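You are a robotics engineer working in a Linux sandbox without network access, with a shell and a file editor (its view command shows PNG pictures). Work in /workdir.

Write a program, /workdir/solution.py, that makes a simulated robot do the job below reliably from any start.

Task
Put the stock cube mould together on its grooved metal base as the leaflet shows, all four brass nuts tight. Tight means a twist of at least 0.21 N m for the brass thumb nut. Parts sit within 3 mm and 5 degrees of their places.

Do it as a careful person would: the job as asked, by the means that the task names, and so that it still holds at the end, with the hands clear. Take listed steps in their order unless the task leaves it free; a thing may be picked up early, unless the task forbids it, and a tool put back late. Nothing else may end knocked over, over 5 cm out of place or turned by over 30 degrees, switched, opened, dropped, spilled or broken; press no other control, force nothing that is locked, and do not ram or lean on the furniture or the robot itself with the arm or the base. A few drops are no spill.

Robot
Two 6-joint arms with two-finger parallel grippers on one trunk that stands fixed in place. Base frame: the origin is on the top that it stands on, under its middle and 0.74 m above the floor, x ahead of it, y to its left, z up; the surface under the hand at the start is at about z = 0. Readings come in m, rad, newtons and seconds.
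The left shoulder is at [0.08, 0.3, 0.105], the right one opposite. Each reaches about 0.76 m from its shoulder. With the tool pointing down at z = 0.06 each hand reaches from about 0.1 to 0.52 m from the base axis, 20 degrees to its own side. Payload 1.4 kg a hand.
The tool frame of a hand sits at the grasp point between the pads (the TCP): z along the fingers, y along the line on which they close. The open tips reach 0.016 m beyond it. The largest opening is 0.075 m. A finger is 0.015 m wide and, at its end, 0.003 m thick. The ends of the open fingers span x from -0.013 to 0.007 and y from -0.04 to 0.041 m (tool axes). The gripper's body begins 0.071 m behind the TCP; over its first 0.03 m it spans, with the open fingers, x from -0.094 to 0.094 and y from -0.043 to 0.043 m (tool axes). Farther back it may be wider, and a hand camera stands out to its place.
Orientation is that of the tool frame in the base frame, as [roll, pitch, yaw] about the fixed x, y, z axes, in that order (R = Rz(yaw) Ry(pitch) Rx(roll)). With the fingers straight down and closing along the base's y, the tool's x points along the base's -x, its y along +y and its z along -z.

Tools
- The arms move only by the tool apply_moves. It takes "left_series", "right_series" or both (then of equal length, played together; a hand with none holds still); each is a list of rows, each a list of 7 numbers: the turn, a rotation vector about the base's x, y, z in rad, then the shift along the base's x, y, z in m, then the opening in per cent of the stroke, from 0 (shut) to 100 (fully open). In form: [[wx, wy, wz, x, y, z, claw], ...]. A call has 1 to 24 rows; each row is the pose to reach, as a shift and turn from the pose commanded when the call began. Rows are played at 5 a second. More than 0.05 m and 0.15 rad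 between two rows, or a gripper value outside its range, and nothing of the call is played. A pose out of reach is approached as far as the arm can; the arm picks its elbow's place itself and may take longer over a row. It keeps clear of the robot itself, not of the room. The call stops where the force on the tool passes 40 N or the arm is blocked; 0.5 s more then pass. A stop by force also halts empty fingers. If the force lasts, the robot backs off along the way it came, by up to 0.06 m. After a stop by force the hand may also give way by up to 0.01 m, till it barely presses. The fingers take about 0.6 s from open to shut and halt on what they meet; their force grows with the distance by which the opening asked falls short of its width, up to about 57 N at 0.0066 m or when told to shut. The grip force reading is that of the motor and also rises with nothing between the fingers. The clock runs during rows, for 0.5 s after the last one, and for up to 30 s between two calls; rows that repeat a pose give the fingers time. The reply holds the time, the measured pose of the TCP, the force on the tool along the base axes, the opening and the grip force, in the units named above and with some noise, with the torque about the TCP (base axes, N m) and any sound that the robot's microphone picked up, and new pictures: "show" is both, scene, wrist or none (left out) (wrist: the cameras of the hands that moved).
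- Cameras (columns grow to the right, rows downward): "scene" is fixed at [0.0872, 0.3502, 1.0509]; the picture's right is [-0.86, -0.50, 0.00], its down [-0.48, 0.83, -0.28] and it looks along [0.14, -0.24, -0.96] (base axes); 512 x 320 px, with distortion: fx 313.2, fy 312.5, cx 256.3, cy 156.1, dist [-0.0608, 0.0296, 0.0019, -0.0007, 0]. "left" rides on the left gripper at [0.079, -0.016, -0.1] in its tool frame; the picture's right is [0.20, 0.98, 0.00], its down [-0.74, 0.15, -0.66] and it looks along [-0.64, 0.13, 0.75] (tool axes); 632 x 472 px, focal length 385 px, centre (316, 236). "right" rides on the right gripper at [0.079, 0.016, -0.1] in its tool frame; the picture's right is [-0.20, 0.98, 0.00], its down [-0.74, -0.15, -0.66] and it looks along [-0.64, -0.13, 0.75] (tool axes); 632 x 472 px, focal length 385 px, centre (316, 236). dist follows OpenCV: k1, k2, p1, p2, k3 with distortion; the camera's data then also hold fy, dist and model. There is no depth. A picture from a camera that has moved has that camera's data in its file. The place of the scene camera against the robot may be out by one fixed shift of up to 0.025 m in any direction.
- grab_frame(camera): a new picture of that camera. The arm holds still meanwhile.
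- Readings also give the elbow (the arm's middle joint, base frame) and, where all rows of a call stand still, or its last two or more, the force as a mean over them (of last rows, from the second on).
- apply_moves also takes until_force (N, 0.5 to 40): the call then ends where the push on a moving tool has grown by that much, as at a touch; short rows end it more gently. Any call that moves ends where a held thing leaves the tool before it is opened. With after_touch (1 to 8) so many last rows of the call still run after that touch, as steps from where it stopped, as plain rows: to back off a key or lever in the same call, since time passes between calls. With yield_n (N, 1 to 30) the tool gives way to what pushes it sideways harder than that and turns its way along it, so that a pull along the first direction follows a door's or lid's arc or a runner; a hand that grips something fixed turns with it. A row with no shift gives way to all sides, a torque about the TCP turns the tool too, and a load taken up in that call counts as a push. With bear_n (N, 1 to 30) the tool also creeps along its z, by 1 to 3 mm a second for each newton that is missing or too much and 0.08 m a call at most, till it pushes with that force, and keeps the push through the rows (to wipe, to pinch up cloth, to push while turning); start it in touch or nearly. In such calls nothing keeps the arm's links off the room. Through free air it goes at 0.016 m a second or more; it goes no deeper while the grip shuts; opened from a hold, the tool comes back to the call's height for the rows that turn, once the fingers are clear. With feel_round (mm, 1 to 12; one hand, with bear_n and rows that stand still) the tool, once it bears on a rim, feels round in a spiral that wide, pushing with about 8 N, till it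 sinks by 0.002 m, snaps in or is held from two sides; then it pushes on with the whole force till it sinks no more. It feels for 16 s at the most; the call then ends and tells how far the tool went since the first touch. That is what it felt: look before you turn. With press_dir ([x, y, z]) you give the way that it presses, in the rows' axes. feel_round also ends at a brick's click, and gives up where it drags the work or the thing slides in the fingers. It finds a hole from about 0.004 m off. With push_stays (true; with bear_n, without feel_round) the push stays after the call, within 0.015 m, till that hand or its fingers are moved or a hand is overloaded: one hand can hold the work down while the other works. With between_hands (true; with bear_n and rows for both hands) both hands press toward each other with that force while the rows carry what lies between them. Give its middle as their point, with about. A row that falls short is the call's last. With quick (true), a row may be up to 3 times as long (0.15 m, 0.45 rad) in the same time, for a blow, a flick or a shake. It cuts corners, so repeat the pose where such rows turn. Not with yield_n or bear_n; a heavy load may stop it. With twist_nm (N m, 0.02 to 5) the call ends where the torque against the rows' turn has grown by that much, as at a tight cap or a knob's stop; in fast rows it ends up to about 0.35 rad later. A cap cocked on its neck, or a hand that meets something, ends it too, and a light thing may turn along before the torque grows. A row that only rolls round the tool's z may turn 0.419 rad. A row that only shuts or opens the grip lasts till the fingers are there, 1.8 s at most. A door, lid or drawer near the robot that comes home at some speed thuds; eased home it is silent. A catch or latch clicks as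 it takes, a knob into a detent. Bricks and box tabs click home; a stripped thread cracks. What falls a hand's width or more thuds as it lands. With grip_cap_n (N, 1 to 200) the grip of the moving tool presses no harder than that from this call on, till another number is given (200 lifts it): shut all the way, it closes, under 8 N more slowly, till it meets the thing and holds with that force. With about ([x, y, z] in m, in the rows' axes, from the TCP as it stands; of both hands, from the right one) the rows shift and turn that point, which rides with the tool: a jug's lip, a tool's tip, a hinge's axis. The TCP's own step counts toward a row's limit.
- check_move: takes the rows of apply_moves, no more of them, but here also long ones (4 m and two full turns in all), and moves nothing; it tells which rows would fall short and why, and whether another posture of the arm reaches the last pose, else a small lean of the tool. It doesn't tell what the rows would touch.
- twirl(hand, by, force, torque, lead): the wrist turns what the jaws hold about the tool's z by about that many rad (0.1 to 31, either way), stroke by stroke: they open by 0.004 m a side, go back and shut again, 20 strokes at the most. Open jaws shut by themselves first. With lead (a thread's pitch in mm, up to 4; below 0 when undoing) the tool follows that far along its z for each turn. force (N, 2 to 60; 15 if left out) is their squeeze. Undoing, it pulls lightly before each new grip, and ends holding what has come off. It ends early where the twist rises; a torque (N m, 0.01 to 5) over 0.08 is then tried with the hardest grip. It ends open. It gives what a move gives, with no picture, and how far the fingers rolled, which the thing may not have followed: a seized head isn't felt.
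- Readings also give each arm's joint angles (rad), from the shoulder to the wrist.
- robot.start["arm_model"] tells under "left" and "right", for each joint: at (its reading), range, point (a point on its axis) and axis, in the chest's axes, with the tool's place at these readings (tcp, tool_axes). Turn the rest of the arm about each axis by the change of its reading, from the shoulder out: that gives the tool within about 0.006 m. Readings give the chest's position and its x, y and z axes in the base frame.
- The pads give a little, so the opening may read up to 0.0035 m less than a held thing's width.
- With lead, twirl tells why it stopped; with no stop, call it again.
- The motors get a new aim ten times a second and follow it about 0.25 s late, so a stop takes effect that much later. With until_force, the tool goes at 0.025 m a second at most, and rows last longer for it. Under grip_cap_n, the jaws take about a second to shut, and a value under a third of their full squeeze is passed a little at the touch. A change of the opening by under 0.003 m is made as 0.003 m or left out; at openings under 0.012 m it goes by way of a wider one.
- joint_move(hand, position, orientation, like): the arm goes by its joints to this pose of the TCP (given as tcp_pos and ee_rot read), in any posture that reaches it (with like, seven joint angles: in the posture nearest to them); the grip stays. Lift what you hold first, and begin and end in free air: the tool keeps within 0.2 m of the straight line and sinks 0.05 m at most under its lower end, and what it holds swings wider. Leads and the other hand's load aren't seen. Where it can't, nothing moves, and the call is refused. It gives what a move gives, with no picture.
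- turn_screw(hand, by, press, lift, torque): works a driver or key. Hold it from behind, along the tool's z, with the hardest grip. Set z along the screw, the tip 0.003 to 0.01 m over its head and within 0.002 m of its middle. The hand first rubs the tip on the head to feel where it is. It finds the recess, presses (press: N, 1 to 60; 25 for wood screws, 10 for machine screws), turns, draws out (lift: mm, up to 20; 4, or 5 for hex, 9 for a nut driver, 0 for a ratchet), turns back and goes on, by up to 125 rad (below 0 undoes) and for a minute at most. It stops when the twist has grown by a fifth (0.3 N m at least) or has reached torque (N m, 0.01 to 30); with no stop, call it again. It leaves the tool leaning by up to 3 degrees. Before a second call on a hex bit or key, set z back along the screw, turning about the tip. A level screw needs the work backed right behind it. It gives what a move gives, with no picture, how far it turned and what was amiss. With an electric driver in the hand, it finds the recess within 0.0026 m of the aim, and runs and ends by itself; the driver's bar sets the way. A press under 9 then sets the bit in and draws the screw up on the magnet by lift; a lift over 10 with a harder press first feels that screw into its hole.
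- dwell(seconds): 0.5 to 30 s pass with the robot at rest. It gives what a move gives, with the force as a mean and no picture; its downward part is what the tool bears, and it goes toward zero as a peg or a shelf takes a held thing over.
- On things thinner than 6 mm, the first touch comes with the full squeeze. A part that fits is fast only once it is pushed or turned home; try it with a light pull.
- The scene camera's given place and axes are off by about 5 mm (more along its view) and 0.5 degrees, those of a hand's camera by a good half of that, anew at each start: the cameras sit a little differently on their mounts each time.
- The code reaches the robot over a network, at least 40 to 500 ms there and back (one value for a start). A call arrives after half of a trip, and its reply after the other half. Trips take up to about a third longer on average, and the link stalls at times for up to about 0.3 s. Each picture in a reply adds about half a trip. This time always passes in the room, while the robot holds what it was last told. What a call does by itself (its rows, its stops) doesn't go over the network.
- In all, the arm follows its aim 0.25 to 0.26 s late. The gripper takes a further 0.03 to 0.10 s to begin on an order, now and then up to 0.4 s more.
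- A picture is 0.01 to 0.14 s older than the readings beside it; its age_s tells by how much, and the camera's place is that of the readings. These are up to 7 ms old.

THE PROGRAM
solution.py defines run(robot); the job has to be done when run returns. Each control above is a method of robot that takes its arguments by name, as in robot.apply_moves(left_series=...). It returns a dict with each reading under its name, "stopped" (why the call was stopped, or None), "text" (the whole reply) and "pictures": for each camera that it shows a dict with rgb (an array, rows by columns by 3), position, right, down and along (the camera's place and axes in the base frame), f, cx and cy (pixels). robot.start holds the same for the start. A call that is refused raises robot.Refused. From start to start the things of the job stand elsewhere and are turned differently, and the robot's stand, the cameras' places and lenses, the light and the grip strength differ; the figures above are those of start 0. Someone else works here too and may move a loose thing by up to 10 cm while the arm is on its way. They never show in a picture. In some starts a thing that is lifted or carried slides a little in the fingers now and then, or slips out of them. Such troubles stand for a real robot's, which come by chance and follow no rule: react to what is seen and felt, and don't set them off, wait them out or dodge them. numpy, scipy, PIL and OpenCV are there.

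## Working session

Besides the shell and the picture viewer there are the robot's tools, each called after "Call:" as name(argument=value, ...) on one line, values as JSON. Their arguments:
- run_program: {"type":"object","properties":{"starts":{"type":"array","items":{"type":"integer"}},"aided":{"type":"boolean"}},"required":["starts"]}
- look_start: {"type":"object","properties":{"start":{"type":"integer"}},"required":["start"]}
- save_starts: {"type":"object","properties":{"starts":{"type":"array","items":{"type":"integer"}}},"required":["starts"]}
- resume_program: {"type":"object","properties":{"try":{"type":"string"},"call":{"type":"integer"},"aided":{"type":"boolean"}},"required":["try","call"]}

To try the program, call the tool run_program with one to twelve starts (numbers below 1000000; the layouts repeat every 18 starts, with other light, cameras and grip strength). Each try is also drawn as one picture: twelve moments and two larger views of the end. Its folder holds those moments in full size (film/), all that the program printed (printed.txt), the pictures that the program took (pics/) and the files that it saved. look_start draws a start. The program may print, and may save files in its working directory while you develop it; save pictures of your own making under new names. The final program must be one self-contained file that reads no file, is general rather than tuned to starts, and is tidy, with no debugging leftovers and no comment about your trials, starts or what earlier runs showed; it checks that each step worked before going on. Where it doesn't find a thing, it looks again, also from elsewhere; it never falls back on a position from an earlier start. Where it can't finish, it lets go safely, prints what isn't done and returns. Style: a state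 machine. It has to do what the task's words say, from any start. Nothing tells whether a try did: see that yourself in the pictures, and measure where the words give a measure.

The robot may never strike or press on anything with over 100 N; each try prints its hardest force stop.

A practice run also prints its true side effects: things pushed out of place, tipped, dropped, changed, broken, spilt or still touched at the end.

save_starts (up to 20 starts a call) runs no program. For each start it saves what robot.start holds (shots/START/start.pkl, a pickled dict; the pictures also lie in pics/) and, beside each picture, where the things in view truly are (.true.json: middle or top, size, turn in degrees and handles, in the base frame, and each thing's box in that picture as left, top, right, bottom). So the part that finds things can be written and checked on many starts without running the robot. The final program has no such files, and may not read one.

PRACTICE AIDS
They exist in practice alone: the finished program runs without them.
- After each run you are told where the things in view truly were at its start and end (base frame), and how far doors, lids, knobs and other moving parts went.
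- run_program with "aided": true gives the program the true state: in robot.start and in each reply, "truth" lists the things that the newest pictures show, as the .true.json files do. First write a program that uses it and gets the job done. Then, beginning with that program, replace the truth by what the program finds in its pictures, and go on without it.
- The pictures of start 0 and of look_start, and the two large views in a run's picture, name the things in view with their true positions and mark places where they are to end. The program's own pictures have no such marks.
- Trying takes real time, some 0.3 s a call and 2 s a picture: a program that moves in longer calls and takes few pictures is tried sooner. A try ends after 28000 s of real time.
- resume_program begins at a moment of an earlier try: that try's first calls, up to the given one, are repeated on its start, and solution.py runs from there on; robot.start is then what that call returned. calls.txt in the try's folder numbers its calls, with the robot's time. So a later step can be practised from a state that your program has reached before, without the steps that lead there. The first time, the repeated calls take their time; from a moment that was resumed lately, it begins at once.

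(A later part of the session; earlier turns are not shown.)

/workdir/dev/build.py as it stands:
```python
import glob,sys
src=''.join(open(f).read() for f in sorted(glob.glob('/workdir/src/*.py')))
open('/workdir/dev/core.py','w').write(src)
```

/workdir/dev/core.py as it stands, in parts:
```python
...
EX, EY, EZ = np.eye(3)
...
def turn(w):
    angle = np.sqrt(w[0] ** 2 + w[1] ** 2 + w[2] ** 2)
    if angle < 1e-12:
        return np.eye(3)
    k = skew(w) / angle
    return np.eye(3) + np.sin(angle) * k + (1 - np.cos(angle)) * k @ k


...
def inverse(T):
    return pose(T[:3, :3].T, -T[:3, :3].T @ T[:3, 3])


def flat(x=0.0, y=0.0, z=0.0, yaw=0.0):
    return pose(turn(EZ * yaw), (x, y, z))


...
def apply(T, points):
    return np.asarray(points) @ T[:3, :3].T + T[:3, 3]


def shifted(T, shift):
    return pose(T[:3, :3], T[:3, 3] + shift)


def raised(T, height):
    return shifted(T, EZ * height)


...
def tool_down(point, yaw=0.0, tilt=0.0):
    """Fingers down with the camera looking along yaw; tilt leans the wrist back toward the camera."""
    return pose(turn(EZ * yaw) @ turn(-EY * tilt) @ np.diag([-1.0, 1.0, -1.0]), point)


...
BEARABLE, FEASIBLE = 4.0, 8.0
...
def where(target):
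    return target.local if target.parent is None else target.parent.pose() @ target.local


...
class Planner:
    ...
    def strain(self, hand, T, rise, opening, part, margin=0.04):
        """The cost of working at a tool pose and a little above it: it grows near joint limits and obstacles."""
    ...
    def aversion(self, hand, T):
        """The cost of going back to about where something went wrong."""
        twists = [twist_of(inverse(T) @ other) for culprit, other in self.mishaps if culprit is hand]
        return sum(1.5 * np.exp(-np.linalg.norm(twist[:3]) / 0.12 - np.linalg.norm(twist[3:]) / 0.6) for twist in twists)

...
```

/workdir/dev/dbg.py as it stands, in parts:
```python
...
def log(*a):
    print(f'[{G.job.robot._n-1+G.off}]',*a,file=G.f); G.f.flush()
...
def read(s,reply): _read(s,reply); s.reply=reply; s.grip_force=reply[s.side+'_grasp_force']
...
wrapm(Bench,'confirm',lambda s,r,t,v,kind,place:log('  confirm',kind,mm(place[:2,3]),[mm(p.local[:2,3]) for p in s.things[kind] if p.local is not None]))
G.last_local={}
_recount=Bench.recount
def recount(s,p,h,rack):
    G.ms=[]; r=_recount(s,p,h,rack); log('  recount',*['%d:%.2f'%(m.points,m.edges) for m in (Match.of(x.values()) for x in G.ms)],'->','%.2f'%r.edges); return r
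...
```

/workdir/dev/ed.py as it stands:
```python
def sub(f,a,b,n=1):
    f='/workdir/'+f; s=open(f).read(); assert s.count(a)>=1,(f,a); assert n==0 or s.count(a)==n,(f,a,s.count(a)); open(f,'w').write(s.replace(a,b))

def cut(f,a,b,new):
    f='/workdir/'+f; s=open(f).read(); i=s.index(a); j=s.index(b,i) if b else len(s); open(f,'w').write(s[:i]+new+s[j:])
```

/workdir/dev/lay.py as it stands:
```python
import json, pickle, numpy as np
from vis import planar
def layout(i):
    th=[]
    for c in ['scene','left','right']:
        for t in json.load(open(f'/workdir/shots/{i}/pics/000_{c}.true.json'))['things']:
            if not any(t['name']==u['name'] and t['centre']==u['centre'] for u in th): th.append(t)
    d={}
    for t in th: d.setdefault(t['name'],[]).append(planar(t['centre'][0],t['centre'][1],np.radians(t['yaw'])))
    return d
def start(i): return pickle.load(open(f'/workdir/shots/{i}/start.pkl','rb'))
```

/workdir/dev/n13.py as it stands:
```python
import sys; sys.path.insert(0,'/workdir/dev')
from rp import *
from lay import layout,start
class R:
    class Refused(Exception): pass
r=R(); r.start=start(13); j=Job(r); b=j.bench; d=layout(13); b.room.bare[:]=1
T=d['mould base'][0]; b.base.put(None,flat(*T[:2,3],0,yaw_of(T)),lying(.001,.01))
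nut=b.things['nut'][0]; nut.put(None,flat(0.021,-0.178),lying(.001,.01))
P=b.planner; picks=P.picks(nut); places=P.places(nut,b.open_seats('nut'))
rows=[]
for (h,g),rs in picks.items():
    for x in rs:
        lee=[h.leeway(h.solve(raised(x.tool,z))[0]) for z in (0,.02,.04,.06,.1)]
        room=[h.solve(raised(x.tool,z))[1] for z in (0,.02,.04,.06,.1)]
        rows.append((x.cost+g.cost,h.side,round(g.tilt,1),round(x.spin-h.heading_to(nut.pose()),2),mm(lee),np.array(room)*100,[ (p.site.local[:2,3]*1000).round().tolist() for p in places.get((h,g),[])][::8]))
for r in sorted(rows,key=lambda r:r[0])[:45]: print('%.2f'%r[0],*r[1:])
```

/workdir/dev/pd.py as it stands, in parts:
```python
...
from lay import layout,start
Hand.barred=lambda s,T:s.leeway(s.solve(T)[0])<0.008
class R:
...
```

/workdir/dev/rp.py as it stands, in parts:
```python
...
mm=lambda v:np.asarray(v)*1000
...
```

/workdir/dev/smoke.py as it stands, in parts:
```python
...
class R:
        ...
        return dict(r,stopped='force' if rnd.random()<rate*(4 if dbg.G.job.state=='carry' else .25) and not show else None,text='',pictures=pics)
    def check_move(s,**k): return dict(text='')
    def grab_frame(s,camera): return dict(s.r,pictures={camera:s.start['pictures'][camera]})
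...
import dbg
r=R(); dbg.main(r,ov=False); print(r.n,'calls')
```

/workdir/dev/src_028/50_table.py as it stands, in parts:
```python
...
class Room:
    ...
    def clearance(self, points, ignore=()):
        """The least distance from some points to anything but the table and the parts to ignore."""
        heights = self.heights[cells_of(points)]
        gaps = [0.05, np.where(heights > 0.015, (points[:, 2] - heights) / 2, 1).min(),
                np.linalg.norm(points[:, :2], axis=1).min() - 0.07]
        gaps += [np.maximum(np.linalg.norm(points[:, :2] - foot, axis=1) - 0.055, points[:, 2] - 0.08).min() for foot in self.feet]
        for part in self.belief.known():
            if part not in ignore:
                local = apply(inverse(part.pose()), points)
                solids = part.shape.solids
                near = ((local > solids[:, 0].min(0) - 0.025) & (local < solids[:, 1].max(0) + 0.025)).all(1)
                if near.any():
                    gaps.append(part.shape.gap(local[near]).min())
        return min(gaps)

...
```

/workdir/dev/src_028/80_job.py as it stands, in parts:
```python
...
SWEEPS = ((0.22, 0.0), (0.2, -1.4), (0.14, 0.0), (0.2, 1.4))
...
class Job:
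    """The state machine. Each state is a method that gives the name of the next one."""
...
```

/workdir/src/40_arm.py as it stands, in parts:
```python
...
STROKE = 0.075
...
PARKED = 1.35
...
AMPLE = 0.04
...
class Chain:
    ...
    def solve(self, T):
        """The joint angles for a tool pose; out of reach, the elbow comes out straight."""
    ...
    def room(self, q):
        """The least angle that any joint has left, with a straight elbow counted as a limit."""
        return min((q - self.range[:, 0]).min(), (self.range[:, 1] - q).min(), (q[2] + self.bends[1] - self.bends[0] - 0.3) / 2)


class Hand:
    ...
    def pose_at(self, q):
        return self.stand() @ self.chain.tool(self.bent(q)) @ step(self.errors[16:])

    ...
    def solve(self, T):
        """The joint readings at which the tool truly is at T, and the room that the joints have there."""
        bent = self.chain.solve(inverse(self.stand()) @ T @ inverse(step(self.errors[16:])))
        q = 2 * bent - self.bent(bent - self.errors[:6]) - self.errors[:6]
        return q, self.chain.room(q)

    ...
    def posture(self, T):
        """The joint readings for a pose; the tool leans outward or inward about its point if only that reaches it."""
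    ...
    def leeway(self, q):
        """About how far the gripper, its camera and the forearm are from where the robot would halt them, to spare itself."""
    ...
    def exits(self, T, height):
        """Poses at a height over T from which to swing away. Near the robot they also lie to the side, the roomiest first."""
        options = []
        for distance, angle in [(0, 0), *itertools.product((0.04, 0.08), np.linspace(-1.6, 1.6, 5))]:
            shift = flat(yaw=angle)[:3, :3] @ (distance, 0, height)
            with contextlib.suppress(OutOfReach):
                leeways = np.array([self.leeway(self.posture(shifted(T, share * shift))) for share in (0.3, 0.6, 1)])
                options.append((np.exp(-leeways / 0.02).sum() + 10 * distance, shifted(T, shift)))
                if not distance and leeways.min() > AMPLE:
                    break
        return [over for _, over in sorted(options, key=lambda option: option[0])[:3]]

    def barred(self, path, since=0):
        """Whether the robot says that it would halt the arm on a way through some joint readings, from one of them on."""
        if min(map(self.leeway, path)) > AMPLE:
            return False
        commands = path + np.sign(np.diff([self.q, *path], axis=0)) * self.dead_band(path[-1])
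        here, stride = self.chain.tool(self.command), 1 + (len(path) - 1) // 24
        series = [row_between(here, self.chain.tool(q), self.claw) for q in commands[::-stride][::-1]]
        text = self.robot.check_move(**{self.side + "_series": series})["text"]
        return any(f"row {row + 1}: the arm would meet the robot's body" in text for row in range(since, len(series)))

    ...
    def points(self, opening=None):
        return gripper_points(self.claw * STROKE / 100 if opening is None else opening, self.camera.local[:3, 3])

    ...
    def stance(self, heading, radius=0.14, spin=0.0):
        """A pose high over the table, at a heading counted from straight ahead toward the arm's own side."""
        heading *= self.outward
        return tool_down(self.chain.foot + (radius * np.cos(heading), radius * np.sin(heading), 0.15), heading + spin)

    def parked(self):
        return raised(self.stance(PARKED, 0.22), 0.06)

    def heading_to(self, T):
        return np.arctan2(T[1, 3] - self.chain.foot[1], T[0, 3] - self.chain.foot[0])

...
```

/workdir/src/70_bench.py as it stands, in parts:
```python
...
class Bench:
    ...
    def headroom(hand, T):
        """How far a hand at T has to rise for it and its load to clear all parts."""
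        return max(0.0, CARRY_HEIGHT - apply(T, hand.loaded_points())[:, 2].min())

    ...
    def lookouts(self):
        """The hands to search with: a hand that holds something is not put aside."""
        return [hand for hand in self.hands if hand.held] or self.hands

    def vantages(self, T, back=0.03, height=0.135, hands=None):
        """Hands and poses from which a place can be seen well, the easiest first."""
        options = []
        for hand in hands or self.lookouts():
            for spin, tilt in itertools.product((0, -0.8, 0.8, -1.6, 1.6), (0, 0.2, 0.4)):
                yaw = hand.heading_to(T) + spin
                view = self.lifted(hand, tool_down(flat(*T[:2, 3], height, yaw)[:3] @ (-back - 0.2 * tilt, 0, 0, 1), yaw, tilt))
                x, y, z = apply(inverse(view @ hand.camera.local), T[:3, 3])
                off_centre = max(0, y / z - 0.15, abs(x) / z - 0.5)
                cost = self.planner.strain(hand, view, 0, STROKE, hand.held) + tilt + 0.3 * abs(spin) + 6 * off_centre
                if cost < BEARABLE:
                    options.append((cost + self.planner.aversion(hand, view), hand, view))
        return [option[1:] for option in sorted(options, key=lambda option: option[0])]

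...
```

```bash
cd /workdir; cat > /tmp/e.py <<'E'
import sys; sys.path.insert(0,'/workdir/dev')
from ed import *
f='src/40_arm.py'
cut(f,'        options = []\n        for distance, angle','    def barred','''        if min(self.leeway(self.solve(raised(T, z))[0]) for z in (height / 2, height)) > AMPLE:
            return [raised(T, height)]
        options = []
        for distance, angle in [(0, 0), *itertools.product((0.03, 0.06, 0.1), np.linspace(-1.6, 1.6, 5))]:
            shift = turn(EZ * angle) @ (distance, 0, height)
            with contextlib.suppress(OutOfReach):
                leeways = np.array([self.leeway(self.posture(shifted(T, share * shift))) for share in (1, 0.6, 0.3)])
                options.append((np.exp(-leeways / 0.02).sum() + 10 * distance, shifted(T, shift)))
        return [over for _, over in sorted(options, key=lambda option: option[0])[:3]]

''')
f='src/70_bench.py'
cut(f,'        options = []\n        for hand in hands or self.lookouts():','        return [option[1:]','''        options = []
        for hand, spin, tilt in itertools.product(hands or self.lookouts(), (0, -0.8, 0.8, -1.6, 1.6), (0, 0.2, 0.4)):
            yaw = hand.heading_to(T) + spin
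            wanted = tool_down(flat(*T[:2, 3], height, yaw)[:3] @ (-back - 0.2 * tilt, 0, 0, 1), yaw, tilt)
            for view in hand.exits(wanted, self.headroom(hand, wanted)):
                x, y, z = apply(inverse(view @ hand.camera.local), T[:3, 3])
                off_centre = max(0, y / z - 0.15, abs(x) / z - 0.5)
                cost = self.planner.strain(hand, view, 0, STROKE, hand.held) + tilt + 0.3 * abs(spin) + 6 * off_centre
                if cost < BEARABLE:
                    options.append((cost + self.planner.aversion(hand, view), hand, view))
''')
sub('src/50_table.py','''        gaps = [0.05, np.where(heights > 0.015, (points[:, 2] - heights) / 2, 1).min(),
                np.linalg.norm(points[:, :2], axis=1).min() - 0.07]
''','''        from_mast = np.hypot(points[:, 0] + 0.45 * np.maximum(points[:, 2] - 0.1, 0), points[:, 1])
        gaps = [0.05, np.where(heights > 0.015, (points[:, 2] - heights) / 2, 1).min(), from_mast.min() - 0.055]
''')
for f in ('dev/nf.py','dev/pd.py','dev/pl.py'): sub(f,"Hand.barred=lambda s,T:s.leeway(s.solve(T)[0])<0.008","Hand.barred=lambda s,path,since=0:min(map(s.leeway,path[since:]))<0.0")
E
python3 /tmp/e.py; cp dev/core.py /tmp/core_old.py; sed -i 's/^Hand.barred=lambda s,path.*/Hand.barred=(lambda s,path,since=0:min(map(s.leeway,path[since:]))<0.0) if hasattr(Hand,"exits") else lambda s,T:s.leeway(s.solve(T)[0])<0.008/' dev/pl.py; OMP_NUM_THREADS=1 python3 dev/pl.py > /tmp/pl_old.txt; python3 dev/build.py; OMP_NUM_THREADS=1 python3 dev/n13.py | head -24;  OMP_NUM_THREADS=1 python3 dev/pl.py > /tmp/pl_new.txt; paste -d'\n' /tmp/pl_old.txt /tmp/pl_new.txt
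```

```text
1.75 right -0.2 0.9 [ 9.4 18.1 22.7 27.7 37.9] [52.1 42.5 33.4 24.6  8. ] [[-60.0, -80.0], [60.0, -80.0]]
1.77 right -0.4 0.9 [14.6 18.9 21.7 25.1 32.4] [45.3 36.1 27.1 18.4  1.7] [[-60.0, -80.0], [60.0, -80.0]]
2.00 right -0.6 0.9 [18.5 20.9 21.7 23.3 27.4] [36.8 28.3 19.9 11.5 -4.9] [[-60.0, -80.0]]
2.10 right 0.0 0.9 [ 3.  17.2 25.3 31.4 44. ] [50.6 47.1 38.1 29.6 13.6] [[-60.0, -80.0], [-60.0, -80.0], [60.0, -80.0]]
2.26 left 0.0 -1.8 [ 2.6 17.2 23.  23.7 16.2] [ 23.9  19.3  10.8   1.1 -31.1] [[-60.0, -80.0], [-60.0, -80.0], [-60.0, 80.0], [60.0, -80.0], [60.0, 80.0]]
2.46 right 0.0 -0.45 [ 0.6 15.4 24.8 30.9 43.2] [53.4 48.9 39.9 31.4 15.3] [[-60.0, -80.0], [-60.0, -80.0], [60.0, -80.0]]
2.60 right -0.4 1.35 [ 5.2 16.9 29.5 31.8 40.6] [49.8 39.9 30.5 21.4  4.2] [[-60.0, -80.0], [60.0, -80.0]]
2.66 right -0.2 1.35 [ 1.9 15.4 22.3 26.4 40.5] [51.2 42.9 33.6 24.7  8.2] [[-60.0, -80.0], [60.0, -80.0]]
2.76 right -0.6 1.35 [ 7.7 17.2 28.8 34.8 39.7] [43.1 35.3 26.1 17.1 -0.2] [[-60.0, -80.0]]
2.79 right 0.1 0.9 [-0.5 14.8 21.6 27.4 43.6] [46.5 48.5 39.7 31.4 15.9] [[-60.0, -80.0], [-60.0, -80.0], [60.0, -80.0]]
2.98 left 0.1 -1.8 [-0.9 14.5 17.6 17.6 23.7] [ 21.2  14.1   5.1  -5.7 -33.1] [[-60.0, -80.0], [-60.0, -80.0], [-60.0, 80.0], [60.0, -80.0], [60.0, 80.0]]
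2.99 right 0.0 1.35 [-2.2 12.9 15.7 21.4 37.5] [46.5 43.8 34.9 26.4 10.7] [[-60.0, -80.0], [-60.0, -80.0], [60.0, -80.0]]
3.05 left 0.6 0.9 [-0.6 14.9 20.6 20.6 20.6] [46.4 43.9 41.1 37.8 29.6] [[-60.0, -80.0], [-60.0, 80.0], [60.0, -80.0], [60.0, 80.0]]
3.11 right 0.1 -0.45 [-2.4 12.  18.9 28.8 42.7] [47.7 51.8 42.9 34.5 18.9] [[-60.0, -80.0], [-60.0, -80.0], [60.0, -80.0]]
3.39 left 0.6 1.35 [-2.4  8.3 12.  15.  13.8] [27.8 24.6 20.6 13.7 -9.3] [[-60.0, -80.0], [-60.0, 80.0], [60.0, -80.0], [60.0, 80.0]]
3.47 left 0.0 -1.35 [-2.9 11.6 11.6  3.7 14.1] [ 12.9   7.7  -3.4 -22.5 -29.3] [[-60.0, -80.0], [-60.0, -80.0], [-60.0, 80.0], [60.0, -80.0], [60.0, 80.0]]
3.56 right 0.1 1.35 [-4.5  9.8 12.8 19.  35.4] [44.9 43.4 34.6 26.3 11. ] [[-60.0, -80.0], [-60.0, -80.0], [60.0, -80.0]]
3.68 right -0.2 -0.9 [-3.5 10.6 26.  42.  52.8] [52.1 42.5 33.4 24.6  8.1] [[-60.0, -80.0], [60.0, -80.0]]
3.69 right -0.4 -0.9 [-1.6 10.7 24.6 39.7 54.8] [45.3 36.1 27.2 18.4  1.7] [[-60.0, -80.0], [60.0, -80.0]]
3.76 right 0.2 0.9 [-4.3 11.7 16.  22.3 38.7] [42.8 49.2 40.6 32.5 17.4] [[-60.0, -80.0], [-60.0, -80.0], [60.0, -80.0]]
3.86 right -0.2 -0.0 [-1.9  1.7  6.2 11.  20.5] [50.5 41.3 32.4 23.7  7.2] [[-60.0, -80.0], [60.0, -80.0]]
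3.87 right -0.6 -0.9 [-0.2  9.9 22.  35.7 51.8] [36.8 28.3 19.9 11.5 -4.9] [[-60.0, -80.0]]
3.88 left 0.1 -1.35 [-5.   8.4  8.4  8.4 19.4] [ 16.7  12.1   4.   -9.9 -27.8] [[-60.0, -80.0], [-60.0, -80.0], [-60.0, 80.0], [60.0, -80.0], [60.0, 80.0]]
3.89 left -0.2 -1.8 [-4.2 -0.7  2.9  6.4  5.8] [ 27.9  24.7  19.5  11.  -11.2] [[-60.0, -80.0], [-60.0, 80.0], [60.0, -80.0], [60.0, 80.0]]
0 4s loL0/0.3 loL0/0.3 loL0/0.4 loL0/0.7 crL1/0.8 crL1/0.8 crL1/0.8 crL1/0.8 crL1/0.8 crL1/0.8 liR5/0.6 baR0/1.6@5 baL3/1.7@-5
0 4s loL0/0.3 loL0/0.3 loL0/0.3 loL0/0.6 crL1/0.8 crL1/0.8 crL1/0.8 crL1/0.8 crL1/0.8 crL1/0.8 liR5/0.6 baR4/1.5@2 baL4/1.9@-5
1 5s loL0/0.3 loL0/0.2 loL0/0.2 loL0/0.3 crL1/0.8 crL1/0.8 crL1/0.8 crL1/0.8 crL1/0.9 crL2/1.0 liR3/0.5 baR1/0.7 baL4/1.0
1 4s loL0/0.3 loL0/0.2 loL0/0.2 loL0/0.3 crL1/0.8 crL1/0.8 crL1/0.8 crL1/0.8 crL1/0.9 crL2/1.0 liR3/0.5 baR1/0.7 baL4/1.1
2 4s loL1/0.4 loL0/0.3 loL0/0.3 loL0/0.3 crL2/1.0 crL1/0.9 crL1/0.9 crL1/0.8 crL1/0.8 crL1/0.8 liR3/0.6 baR2/0.7 baR6/2.2
2 4s loL1/0.4 loL0/0.3 loL0/0.3 loL0/0.3 crL2/1.0 crL1/0.9 crL1/0.9 crL1/0.8 crL1/0.8 crL1/0.8 liR3/0.6 baR2/0.7 baR6/1.6
3 5s loL2/0.4 loL1/0.4 loL1/0.4 loL0/0.4 crL4/1.4 crL2/1.2 crL1/1.0 crL1/0.9 crL1/0.8 crL1/0.9 liR2/0.4 baL1/0.6 baR1/0.6
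3 5s loL2/0.4 loL1/0.4 loL1/0.4 loL0/0.5 crL4/1.4 crL2/1.2 crL1/1.0 crL1/0.9 crL1/0.8 crL1/0.9 liR2/0.4 baR1/0.6 baL1/0.7
4 5s loR5/0.6 loL4/0.6 loL3/0.5 loL2/0.5 crR6/2.0@-2 crL5/1.6 crL4/1.4 crL3/1.2 crL2/1.1 crL1/1.0 liR0/0.3 baR0/0.5 baR2/0.7
4 5s loR5/0.6 loL4/0.6 loL3/0.5 loL2/0.5 crR6/2.0@-2 crL5/1.6 crL4/1.4 crL3/1.2 crL2/1.1 crL1/1.0 liR0/0.3 baR0/0.5 baR2/0.8
5 5s loL0/0.3 loL0/0.2 loL0/0.2 loL0/0.3 crL1/0.8 crL1/0.9 crL1/0.9 crL1/0.9 crL1/1.0 crL2/1.1 liL4/0.6 baL0/0.5 baL1/0.7
5 4s loL0/0.3 loL0/0.2 loL0/0.2 loL0/0.3 crL1/0.8 crL1/0.9 crL1/0.9 crL1/0.9 crL1/1.0 crL2/1.0 liL4/0.6 baL0/0.5 baL1/0.6
6 6s loR0/0.3 loR0/0.3 loR0/0.3 loR0/0.4 crR4/1.3 crR5/1.4 crR5/1.6 crR6/1.9 crL6/2.3@-2 crL6/1.7 liR0/0.3 baR0/0.6 baR1/0.6
6 5s loR0/0.3 loR0/0.3 loR0/0.3 loR0/0.3 crR4/1.3 crR5/1.4 crR5/1.6 crR6/1.9 crL6/2.3@-2 crL6/1.7 liR0/0.3 baR0/0.6 baR0/0.6
7 5s loR1/0.3 loR0/0.3 loR0/0.3 loR1/0.3 crR5/1.5 crR6/1.6 crR6/1.8 crR6/2.0@-2 crL6/2.2@-2 crL6/1.7 liR0/0.3 baR0/0.5 baL6/2.6@-5
7 5s loR1/0.3 loR0/0.3 loR0/0.3 loR1/0.3 crR5/1.5 crR6/1.6 crR6/1.8 crR6/2.0@-2 crL6/2.2@-2 crL6/1.7 liR0/0.3 baR0/0.5 baR1/2.6@5
8 5s loL0/0.3 loL0/0.3 loL0/0.9 loL-2/2.4@6 crL1/0.8 crL0/0.8 crL0/0.8 crL0/0.8 crL0/0.8 crL0/0.8 liR2/0.5 baR1/0.7 baL1/0.8
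8 5s loL0/0.3 loL0/0.4 loL0/1.1@3 loL0/1.8@6 crL1/0.8 crL0/0.8 crL0/0.8 crL0/0.8 crL0/0.8 crL0/0.8 liR2/0.5 baR1/0.7 baL1/0.8
9 7s loL0/0.3 loL0/0.2 loL0/0.2 loL0/0.3 crL2/1.1 crL2/1.1 crL2/1.1 crL2/1.1 crL2/1.1 crL2/1.2 liR0/0.4 baR1/0.6 baR0/2.5@5> baL0/0.6
9 4s loL0/0.3 loL0/0.2 loL0/0.2 loL0/0.3 crL2/1.1 crL2/1.0 crL2/1.1 crL2/1.1 crL2/1.1 crL2/1.2 liR0/0.4 baR1/0.6 baR4/2.9@5
10 5s loR4/0.6 loR4/0.6 loL4/0.6 loL3/0.5 crL6/2.1@-2 crL6/1.7 crL5/1.4 crL4/1.3 crL3/1.2 crL2/1.2 liR0/0.3 baR0/0.5 baR1/0.9
10 4s loR4/0.6 loR4/0.6 loL4/0.6 loL2/0.5 crL6/2.1@-2 crL6/1.7 crL5/1.4 crL4/1.3 crL3/1.2 crL2/1.2 liR0/0.3 baR0/0.5 baR1/0.9
11 4s loL0/0.3 loL0/0.3 loL0/0.3 loL0/0.4 crL1/0.8 crL1/0.8 crL1/0.8 crL1/0.8 crL1/0.8 crL1/0.8 liR6/0.7 baL3/0.9 baL4/1.0
11 5s loL0/0.3 loL0/0.3 loL0/0.3 loL0/0.5 crL1/0.8 crL1/0.8 crL1/0.8 crL1/0.8 crL1/0.8 crL1/0.8 liR6/0.7 baL3/0.9 baL4/1.0
12 5s loL3/0.6 loL2/0.5 loL1/0.4 loL0/0.7 crL5/1.4 crL3/1.2 crL2/1.1 crL1/0.9 crL1/0.9 crL1/0.8 liR2/0.4 baR1/0.6 baR4/1.0
12 5s loL3/0.6 loL2/0.5 loL1/0.5 loL0/0.8 crL5/1.4 crL3/1.2 crL2/1.1 crL1/0.9 crL1/0.9 crL1/0.8 liR2/0.4 baR1/0.6 baR3/1.0
13 6s loL0/0.3 loL0/0.3 loL0/0.4 loL0/1.1 crL0/0.8 crL0/0.8 crL0/0.8 crL0/0.8 crL0/0.8 crL0/0.8 liR0/0.3 baR1/0.6 baR2/0.7
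13 6s loL0/0.3 loL0/0.3 loL0/0.5 loL0/1.3@6 crL0/0.8 crL0/0.8 crL0/0.8 crL0/0.8 crL0/0.8 crL0/0.8 liR0/0.3 baR1/0.6 baR2/0.7
14 4s loL0/0.3 loL0/0.2 loL0/0.2 loL0/0.3 crL0/0.8 crL1/0.8 crL1/0.8 crL1/0.8 crL1/0.8 crL1/0.9 liL5/0.7 baL0/0.5 baL0/0.6
14 4s loL0/0.3 loL0/0.2 loL0/0.2 loL0/0.3 crL0/0.8 crL1/0.8 crL1/0.8 crL1/0.8 crL1/0.8 crL1/0.9 liL5/0.7 baL0/0.5 baL0/0.6
15 5s loL0/0.3 loL0/0.3 loL0/0.3 loL0/0.3 crL1/0.9 crL1/0.8 crL1/0.8 crL1/0.8 crL1/0.8 crL1/0.8 liR5/0.7 baR3/1.0 baL3/0.9
15 5s loL0/0.3 loL0/0.3 loL0/0.3 loL0/0.3 crL1/0.9 crL1/0.8 crL1/0.8 crL1/0.8 crL1/0.8 crL1/0.8 liR5/0.7 baR3/1.0 baL3/0.9
16 6s loR2/0.5 loR2/0.4 loR2/0.5 loL2/0.8 crL0/2.3> crR1/0.9 crL6/1.9 crL5/1.5 crL4/1.4 crL3/1.2 crL2/1.0 liR0/0.4 baR0/0.6 baR2/0.7
16 6s loR2/0.5 loR2/0.4 loR2/0.5 loR3/0.7 crL0/2.3> crR1/0.9 crL6/1.9 crL5/1.5 crL4/1.4 crL3/1.2 crL2/1.0 liR0/0.4 baR0/0.6 baR2/0.7
17 5s loL3/0.6 loL2/0.5 loL1/0.4 loL0/0.5 crL5/1.4 crL3/1.3 crL2/1.1 crL1/1.0 crL1/0.9 crL1/0.8 liR2/0.5 baR1/0.8 baL1/0.9
17 5s loL3/0.6 loL2/0.5 loL1/0.4 loL0/0.5 crL5/1.4 crL3/1.3 crL2/1.1 crL1/1.0 crL1/0.9 crL1/0.8 liR2/0.5 baR1/0.8 baL1/0.9
```

```bash
cd /workdir; sed -i "s/    def check_move(s,\*\*k): return dict(text='')/    def check_move(s,**k):\n        s.c=getattr(s,'c',0)+1; rows=list(k.values())[0]; assert 0<len(rows)<=24; return dict(text='' if rnd.random()>8*rate else \"row %d: the arm would meet the robot's body\"%len(rows))/; s/print(r.n,'calls')/print(r.n,'calls',getattr(r,'c',0),'checks')/" dev/smoke.py; for i in 0 13; do (time OMP_NUM_THREADS=1 python3 dev/smoke.py $i) 2>&1 | grep -v "^$\|user\|sys"; done; OMP_NUM_THREADS=1 python3 dev/smoke.py 8 0.02 1 | tail -12;  OMP_NUM_THREADS=1 python3 dev/unused.py; cat > /tmp/s.py <<'E'
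import sys; sys.path.insert(0,'/workdir/dev')
from rp import *
from lay import layout,start
import time
class R:
    class Refused(Exception): pass
r=R(); r.start=start(13); j=Job(r); b=j.bench; b.room.bare[:]=1
h=b.hands[1]
for radius,spin in SWEEPS:
  for heading in np.linspace(-1.25 if radius < 0.16 else -0.8, PARKED if radius < 0.16 else 0.7, 3):
    T=h.stance(heading,radius,spin*h.outward); print(radius,spin,mm(h.leeway(h.posture(T))).round(),mm(b.headroom(h,T)),[mm((x-T)[:3,3]) for x in h.exits(T,b.headroom(h,T))])
print(h.leeway(h.posture(h.parked())))
for xy in ((.129,-.245),(.142,-.346),(.021,-.178),(.028,-.128),(.097,-.433),(.168,-.183),(.14,-.3),(.117,-.035),(.06,-.42),(.3,0)):
    t=time.time(); vs=b.vantages(flat(*xy),.035); v=vs[0]; c=apply(inverse(v[1]@v[0].camera.local),(*xy,0))
    print(xy,len(vs),'%.1fs'%(time.time()-t),v[0].side,mm(v[1][:3,3]),(c[:2]/c[2]*385+(316,236)).round(),mm(v[0].leeway(v[0].posture(v[1]))).round())
E
OMP_NUM_THREADS=1 python3 /tmp/s.py
```

```text
The mould is together and its four nuts are tight.
625 calls 21 checks
real	0m25.349s
consider: no way was found to bring a nut to its place
consider: no way was found to bring a nut to its place
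The mould is together and its four nuts are tight.
642 calls 25 checks
real	0m39.392s
carry: left arm: force
inspect: the nut isn't where it was
inspect: the nut isn't where it was
inspect: the nut isn't where it was
inspect: the nut isn't where it was
inspect: the nut isn't where it was
pick: right arm: force
inspect: the nut isn't where it was
search: right arm: force
inspect: the nut isn't where it was
Not done: 1 x nut not in place, 4 x nut not tight
867 calls 90 checks
never read ['_']
attrs never read []
long lines []
0.22 0.0 61.0 0.0 [array([0., 0., 0.])]
0.22 0.0 61.0 0.0 [array([0., 0., 0.])]
0.22 0.0 61.0 0.0 [array([0., 0., 0.])]
0.2 -1.4 103.0 0.0 [array([0., 0., 0.])]
0.2 -1.4 103.0 0.0 [array([0., 0., 0.])]
0.2 -1.4 103.0 0.0 [array([0., 0., 0.])]
0.14 0.0 28.0 0.0 [array([0., 0., 0.]), array([-0.9, 30. ,  0. ]), array([20.9, 21.5,  0. ])]
0.14 0.0 28.0 0.0 [array([0., 0., 0.]), array([20.9, 21.5,  0. ]), array([30.,  0.,  0.])]
0.14 0.0 28.0 0.0 [array([0., 0., 0.]), array([ 20.9, -21.5,   0. ]), array([30.,  0.,  0.])]
0.2 1.4 103.0 0.0 [array([0., 0., 0.])]
0.2 1.4 103.0 0.0 [array([0., 0., 0.])]
0.2 1.4 103.0 0.0 [array([0., 0., 0.])]
0.06427850262735574
(0.129, -0.245) 30 6.2s right [  98.7 -166.9  135. ] [174.  66.] 66.0
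(0.142, -0.346) 22 7.4s right [ 211.5 -328.9  135. ] [206.   0.] 49.0
(0.021, -0.178) 30 3.5s right [ 101.3 -139.6  135. ] [471.  25.] 42.0
(0.028, -0.128) 25 1.2s left [ 93.6 -53.2 135. ] [217. 129.] 59.0
(0.097, -0.433) 18 5.1s right [ 187.6 -399.3  135. ] [173. 124.] 79.0
(0.168, -0.183) 29 2.0s right [ 142.5 -148.7  135. ] [246.  82.] 52.0
(0.14, -0.3) 26 7.5s right [ 174.7 -228.3  135. ] [180.  45.] 59.0
(0.117, -0.035) 40 0.5s right [109.6 -69.2 135. ] [328. 134.] 65.0
(0.06, -0.42) 24 6.1s right [ 129.7 -456.7  135. ] [182.  40.] 64.0
(0.3, 0) 22 0.1s right [253.1 -58.6 135. ] [331. 141.] 107.0
```

```bash
cd /workdir; python3 - <<'E'
import sys; sys.path.insert(0,'/workdir/dev')
from ed import *
sub('src/70_bench.py',"off_centre = max(0, y / z - 0.15, abs(x) / z - 0.5)","off_centre = max(0, abs(y / z + 0.12) - 0.27, abs(x) / z - 0.5)")
s=open('dev/dbg.py').read()
if 'BARRED' not in s: sub('dev/dbg.py',"G.last_local={}\n","G.last_local={}\nwrapm(Hand,'barred',lambda s,r,t,path,since=0:r and log('  BARRED',s.side,since,mm(s.pose_at(path[-1])[:3,3]),round(1000*min(map(s.leeway,path[since:])))))\n")
E
python3 dev/build.py; OMP_NUM_THREADS=1 python3 /tmp/s.py | tail -10; df -h /workdir | tail -1; du -sh runs; dev/mk.sh "False"
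```

```text
(0.129, -0.245) 30 6.2s left [189.3 -98.9 135. ] [194. 183.] 99.0
(0.142, -0.346) 22 7.2s right [ 181.1 -257.1  135. ] [174. 125.] 55.0
(0.021, -0.178) 29 3.4s left [  57.1 -103.2  135. ] [260. 135.] 52.0
(0.028, -0.128) 25 1.1s left [ 93.6 -53.2 135. ] [217. 129.] 59.0
(0.097, -0.433) 18 4.9s right [ 187.6 -399.3  135. ] [173. 124.] 79.0
(0.168, -0.183) 29 1.9s right [ 142.5 -148.7  135. ] [246.  82.] 52.0
(0.14, -0.3) 26 7.3s left [ 194.5 -114.3  135. ] [202. 164.] 101.0
(0.117, -0.035) 40 0.5s right [109.6 -69.2 135. ] [328. 134.] 65.0
(0.06, -0.42) 24 5.8s right [ 160. -385.  135.] [185. 161.] 57.0
(0.3, 0) 22 0.1s right [253.1 -58.6 135. ] [331. 141.] 107.0
/dev/vda        252G   16G   66G  19% /
13G	runs
```

Call:
run_program(starts=[319,306,314,316,315,309], aided=true)

```text
start 319: the program ran to its end; ended at 1988 s after 995 calls; force stops 0; side effects: none; picture: runs/031_start319/film.png
truly, at the start (base frame, m): mould base middle [0.226, 0.073, 0.039], turned -4.0 degrees; long slat middle [0.183, 0.331, 0.025], turned -74.0 degrees; long slat middle [0.212, 0.339, 0.025], turned -74.0 degrees; long slat middle [0.24, 0.347, 0.025], turned -74.0 degrees; long slat middle [0.269, 0.355, 0.025], turned -74.0 degrees; cross slat middle [0.404, 0.383, 0.021], turned 3.0 degrees; cross slat middle [0.406, 0.351, 0.021], turned 3.0 degrees; cross slat middle [0.407, 0.319, 0.021], turned 3.0 degrees; cross slat middle [0.409, 0.287, 0.021], turned 3.0 degrees; cross slat middle [0.41, 0.256, 0.021], turned 3.0 degrees; cross slat middle [0.412, 0.224, 0.021], turned 3.0 degrees; mould lid middle [0.401, -0.191, 0.018], turned -91.0 degrees; clamp bar middle [0.289, -0.193, 0.006], turned -92.0 degrees; clamp bar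 middle [0.204, -0.14, 0.006], turned -86.0 degrees; brass thumb nut middle [0.021, -0.178, 0.008], turned 179.0 degrees; brass thumb nut middle [0.454, -0.033, 0.008], turned 136.0 degrees
truly, at the end (base frame, m): mould base middle [0.226, 0.073, 0.039], turned -4.0 degrees; mould lid middle [0.227, 0.072, 0.059], turned -3.0 degrees; clamp bar middle [0.166, 0.076, 0.06], turned -93.0 degrees; clamp bar middle [0.285, 0.069, 0.06], turned -93.0 degrees; brass thumb nut middle [0.291, 0.149, 0.075], turned -156.0 degrees; brass thumb nut middle [0.281, -0.011, 0.074], turned 11.0 degrees; brass thumb nut middle [0.171, 0.157, 0.075], turned 1.0 degrees; brass thumb nut middle [0.161, -0.003, 0.074], turned -151.0 degrees; handle post middle [0.143, -0.64, 0.056], turned -90.0 degrees; thumb knob middle [0.083, -0.64, 0.023], turned -90.0 degrees; peg board middle [0.113, -0.64, 0.015], turned -90.0 degrees; sesame oil cruet middle [0.073, -0.722, 0.044], turned -90.0 degrees; pepper shaker middle [0.146, -0.722, 0.038], turned -90.0 degrees; slat holder middle [0.226, 0.343, 0.008], turned -74.0 degrees; salt shaker middle [0.073, -0.795, 0.038], turned -90.0 degrees; rice vinegar cruet middle [0.146, -0.795, 0.044], turned -90.0 degrees
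pick: left arm: row 16 (row 16: the arm would meet the other arm; short by 0.018 m and 0.052 rad)
The mould is together and its four nuts are tight.

start 306: the program ran to its end; ended at 1917 s after 1095 calls; force stops 0; side effects: none; picture: runs/031_start306/film.png
truly, at the start (base frame, m): mould base middle [0.371, 0.114, 0.039], turned -95.0 degrees; long slat middle [0.19, 0.41, 0.025], turned -126.0 degrees; long slat middle [0.214, 0.392, 0.025], turned -126.0 degrees; long slat middle [0.238, 0.375, 0.025], turned -126.0 degrees; long slat middle [0.263, 0.357, 0.025], turned -126.0 degrees; cross slat middle [0.451, 0.484, 0.021], turned 2.0 degrees; cross slat middle [0.452, 0.452, 0.021], turned 2.0 degrees; cross slat middle [0.454, 0.421, 0.021], turned 2.0 degrees; cross slat middle [0.455, 0.389, 0.021], turned 2.0 degrees; cross slat middle [0.456, 0.357, 0.021], turned 2.0 degrees; cross slat middle [0.457, 0.325, 0.021], turned 2.0 degrees; mould lid middle [0.409, -0.16, 0.018], turned -89.0 degrees; clamp bar middle [0.272, -0.346, 0.006], turned -10.0 degrees; clamp bar middle [0.157, -0.202, 0.006], turned -84.0 degrees; brass thumb nut middle [0.508, 0.071, 0.008], turned -82.0 degrees; brass thumb nut middle [0.281, -0.148, 0.008], turned -86.0 degrees
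truly, at the end (base frame, m): mould base middle [0.371, 0.114, 0.039], turned -95.0 degrees; mould lid middle [0.371, 0.114, 0.058], turned -95.0 degrees; clamp bar middle [0.365, 0.054, 0.06], turned -5.0 degrees; clamp bar middle [0.375, 0.174, 0.06], turned -5.0 degrees; brass thumb nut middle [0.445, 0.047, 0.074], turned -71.0 degrees; brass thumb nut middle [0.456, 0.167, 0.074], turned -120.0 degrees; brass thumb nut middle [0.296, 0.181, 0.074], turned 88.0 degrees; brass thumb nut middle [0.286, 0.061, 0.074], turned 107.0 degrees; handle post middle [0.193, -0.59, 0.056], turned -90.0 degrees; thumb knob middle [0.133, -0.59, 0.023], turned -90.0 degrees; peg board middle [0.163, -0.59, 0.015], turned -90.0 degrees; sesame oil cruet middle [0.123, -0.672, 0.044], turned -90.0 degrees; pepper shaker middle [0.196, -0.672, 0.038], turned -90.0 degrees; slat holder middle [0.226, 0.383, 0.008], turned -126.0 degrees; salt shaker middle [0.123, -0.745, 0.038], turned -90.0 degrees; rice vinegar cruet middle [0.196, -0.745, 0.044], turned -90.0 degrees
carry: right arm: stopped in row 4 (right hand): the held thing left the tool; the commanded pose is now the measured one
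The mould is together and its four nuts are tight.

start 314: the program ran to its end; ended at 1726 s after 1051 calls; force stops 0; side effects: none; picture: runs/031_start314/film.png
truly, at the start (base frame, m): mould base middle [0.307, 0.084, 0.039], turned -87.0 degrees; long slat middle [0.155, 0.33, 0.025], turned -78.0 degrees; long slat middle [0.185, 0.336, 0.025], turned -78.0 degrees; long slat middle [0.214, 0.342, 0.025], turned -78.0 degrees; long slat middle [0.243, 0.348, 0.025], turned -78.0 degrees; cross slat middle [0.4, 0.402, 0.021], turned 11.0 degrees; cross slat middle [0.406, 0.371, 0.021], turned 11.0 degrees; cross slat middle [0.412, 0.34, 0.021], turned 11.0 degrees; cross slat middle [0.418, 0.309, 0.021], turned 11.0 degrees; cross slat middle [0.424, 0.277, 0.021], turned 11.0 degrees; cross slat middle [0.43, 0.246, 0.021], turned 11.0 degrees; mould lid middle [0.403, -0.185, 0.018], turned -90.0 degrees; clamp bar middle [0.303, -0.174, 0.006], turned -90.0 degrees; clamp bar middle [0.168, -0.162, 0.006], turned -9.0 degrees; slat holder middle [0.415, 0.324, 0.008], turned 11.0 degrees; slat holder middle [0.199, 0.339, 0.008], turned -78.0 degrees
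truly, at the end (base frame, m): mould base middle [0.307, 0.084, 0.039], turned -88.0 degrees; mould lid middle [0.306, 0.082, 0.058], turned -88.0 degrees; clamp bar middle [0.309, 0.023, 0.06], turned -178.0 degrees; clamp bar middle [0.304, 0.143, 0.06], turned 2.0 degrees; brass thumb nut middle [0.384, 0.147, 0.074], turned -40.0 degrees; handle post middle [0.143, -0.64, 0.056], turned -90.0 degrees; thumb knob middle [0.083, -0.64, 0.023], turned -90.0 degrees; peg board middle [0.113, -0.64, 0.015], turned -90.0 degrees; pepper shaker middle [0.146, -0.722, 0.038], turned -90.0 degrees; sesame oil cruet middle [0.073, -0.722, 0.044], turned -90.0 degrees; slat holder middle [0.2, 0.339, 0.008], turned -78.0 degrees; rice vinegar cruet middle [0.146, -0.795, 0.044], turned -90.0 degrees; salt shaker middle [0.073, -0.795, 0.038], turned -90.0 degrees; cruet stand middle [0.268, -0.76, 0.063], turned -90.0 degrees; slat holder middle [0.414, 0.326, 0.008], turned 11.0 degrees
The mould is together and its four nuts are tight.

start 316: the program ran to its end; ended at 3060 s after 1771 calls; force stops 0; side effects: none; picture: runs/031_start316/film.png
truly, at the start (base frame, m): mould base middle [0.381, -0.094, 0.039], turned -103.0 degrees; long slat middle [0.22, 0.188, 0.025], turned -92.0 degrees; long slat middle [0.25, 0.187, 0.025], turned -92.0 degrees; long slat middle [0.28, 0.186, 0.025], turned -92.0 degrees; long slat middle [0.31, 0.186, 0.025], turned -92.0 degrees; cross slat middle [0.534, 0.257, 0.021], turned -26.0 degrees; cross slat middle [0.52, 0.229, 0.021], turned -26.0 degrees; cross slat middle [0.506, 0.2, 0.021], turned -26.0 degrees; cross slat middle [0.492, 0.171, 0.021], turned -26.0 degrees; cross slat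 middle [0.478, 0.143, 0.021], turned -26.0 degrees; cross slat middle [0.464, 0.114, 0.021], turned -26.0 degrees; mould lid middle [0.46, -0.367, 0.018], turned -88.0 degrees; clamp bar middle [0.352, -0.336, 0.006], turned -91.0 degrees; clamp bar middle [0.125, -0.471, 0.006], turned -116.0 degrees; brass thumb nut middle [0.337, -0.509, 0.008], turned -134.0 degrees; brass thumb nut middle [0.23, -0.129, 0.008], turned 83.0 degrees
truly, at the end (base frame, m): mould base middle [0.381, -0.094, 0.039], turned -103.0 degrees; mould lid middle [0.38, -0.092, 0.059], turned 77.0 degrees; clamp bar middle [0.368, -0.153, 0.06], turned 167.0 degrees; clamp bar middle [0.394, -0.034, 0.06], turned 167.0 degrees; brass thumb nut middle [0.316, -0.017, 0.074], turned -18.0 degrees; brass thumb nut middle [0.445, -0.17, 0.074], turned 48.0 degrees; brass thumb nut middle [0.289, -0.134, 0.074], turned 90.0 degrees; brass thumb nut middle [0.472, -0.053, 0.074], turned -168.0 degrees; thumb knob middle [0.133, -0.79, 0.023], turned -90.0 degrees; peg board middle [0.163, -0.79, 0.015], turned -90.0 degrees; sesame oil cruet middle [0.123, -0.872, 0.044], turned -90.0 degrees; slat holder middle [0.266, 0.187, 0.008], turned -92.0 degrees; pepper shaker middle [0.196, -0.872, 0.038], turned -90.0 degrees
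fit: the bar doesn't go home
fit: the bar doesn't go home
fit: the bar doesn't go home
pick: the nut has been moved
screw: right arm: stopped in row 5 (right hand): the held thing left the tool; the commanded pose is now the measured one
The mould is together and its four nuts are tight.

start 315: the program ran to its end; ended at 1555 s after 940 calls; force stops 0; side effects: none; picture: runs/031_start315/film.png
truly, at the start (base frame, m): mould base middle [0.253, 0.079, 0.039], turned 178.0 degrees; long slat middle [0.299, 0.403, 0.025], turned -107.0 degrees; long slat middle [0.328, 0.395, 0.025], turned -107.0 degrees; long slat middle [0.357, 0.386, 0.025], turned -107.0 degrees; long slat middle [0.385, 0.377, 0.025], turned -107.0 degrees; cross slat middle [0.518, 0.441, 0.021], turned 10.0 degrees; cross slat middle [0.523, 0.41, 0.021], turned 10.0 degrees; cross slat middle [0.528, 0.378, 0.021], turned 10.0 degrees; cross slat middle [0.534, 0.347, 0.021], turned 10.0 degrees; cross slat middle [0.539, 0.315, 0.021], turned 10.0 degrees; cross slat middle [0.544, 0.284, 0.021], turned 10.0 degrees; mould lid middle [0.451, -0.141, 0.018], turned -89.0 degrees; clamp bar middle [0.34, -0.134, 0.006], turned -87.0 degrees; clamp bar middle [0.223, -0.345, 0.006], turned 8.0 degrees; brass thumb nut middle [0.42, 0.009, 0.008], turned -2.0 degrees; brass thumb nut middle [0.234, -0.088, 0.008], turned 134.0 degrees
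truly, at the end (base frame, m): mould base middle [0.253, 0.079, 0.039], turned 178.0 degrees; mould lid middle [0.254, 0.078, 0.059], turned 179.0 degrees; clamp bar middle [0.193, 0.079, 0.06], turned -92.0 degrees; clamp bar middle [0.313, 0.077, 0.06], turned 89.0 degrees; brass thumb nut middle [0.315, 0.157, 0.074], turned 146.0 degrees; brass thumb nut middle [0.311, -0.003, 0.074], turned 19.0 degrees; brass thumb nut middle [0.191, 0.0, 0.074], turned 109.0 degrees; brass thumb nut middle [0.195, 0.16, 0.074], turned 43.0 degrees; handle post middle [0.193, -0.59, 0.056], turned -90.0 degrees; thumb knob middle [0.133, -0.59, 0.023], turned -90.0 degrees; peg board middle [0.163, -0.59, 0.015], turned -90.0 degrees; sesame oil cruet middle [0.123, -0.672, 0.044], turned -90.0 degrees; pepper shaker middle [0.196, -0.672, 0.038], turned -90.0 degrees; salt shaker middle [0.123, -0.745, 0.038], turned -90.0 degrees; rice vinegar cruet middle [0.196, -0.745, 0.044], turned -90.0 degrees; slat holder middle [0.341, 0.391, 0.008], turned -106.0 degrees
The mould is together and its four nuts are tight.

start 309: the program ran to its end; ended at 1898 s after 1101 calls; force stops 0; side effects: none; picture: runs/031_start309/film.png
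truly, at the start (base frame, m): mould base middle [0.374, 0.001, 0.039], turned 97.0 degrees; long slat middle [0.216, 0.298, 0.025], turned -105.0 degrees; long slat middle [0.245, 0.291, 0.025], turned -105.0 degrees; long slat middle [0.274, 0.283, 0.025], turned -105.0 degrees; long slat middle [0.303, 0.275, 0.025], turned -105.0 degrees; cross slat middle [0.429, 0.376, 0.021], turned 24.0 degrees; cross slat middle [0.442, 0.346, 0.021], turned 24.0 degrees; cross slat middle [0.455, 0.317, 0.021], turned 24.0 degrees; cross slat middle [0.468, 0.288, 0.021], turned 24.0 degrees; cross slat middle [0.48, 0.259, 0.021], turned 24.0 degrees; cross slat middle [0.493, 0.23, 0.021], turned 24.0 degrees; mould lid middle [0.44, -0.253, 0.018], turned -88.0 degrees; clamp bar middle [0.177, 0.07, 0.006], turned -130.0 degrees; clamp bar middle [0.305, -0.466, 0.006], turned 58.0 degrees; brass thumb nut middle [0.028, -0.128, 0.008], turned 74.0 degrees; brass thumb nut middle [0.215, -0.159, 0.008], turned -175.0 degrees
truly, at the end (base frame, m): mould base middle [0.374, 0.001, 0.039], turned 97.0 degrees; mould lid middle [0.373, 0.0, 0.058], turned -83.0 degrees; clamp bar middle [0.367, 0.06, 0.06], turned 7.0 degrees; clamp bar middle [0.381, -0.059, 0.06], turned 7.0 degrees; brass thumb nut middle [0.446, 0.071, 0.074], turned -89.0 degrees; brass thumb nut middle [0.287, 0.051, 0.074], turned -24.0 degrees; brass thumb nut middle [0.46, -0.048, 0.074], turned 52.0 degrees; brass thumb nut middle [0.302, -0.068, 0.074], turned -66.0 degrees; handle post middle [0.193, -0.69, 0.056], turned -90.0 degrees; thumb knob middle [0.133, -0.69, 0.023], turned -90.0 degrees; peg board middle [0.163, -0.69, 0.015], turned -90.0 degrees; sesame oil cruet middle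 [0.123, -0.772, 0.044], turned -90.0 degrees; pepper shaker middle [0.196, -0.772, 0.038], turned -90.0 degrees; slat holder middle [0.258, 0.287, 0.008], turned -105.0 degrees; salt shaker middle [0.123, -0.845, 0.038], turned -90.0 degrees; rice vinegar cruet middle [0.196, -0.845, 0.044], turned -90.0 degrees
carry: right arm: stopped in row 4 (right hand): the held thing left the tool; the commanded pose is now the measured one
The mould is together and its four nuts are tight.
```

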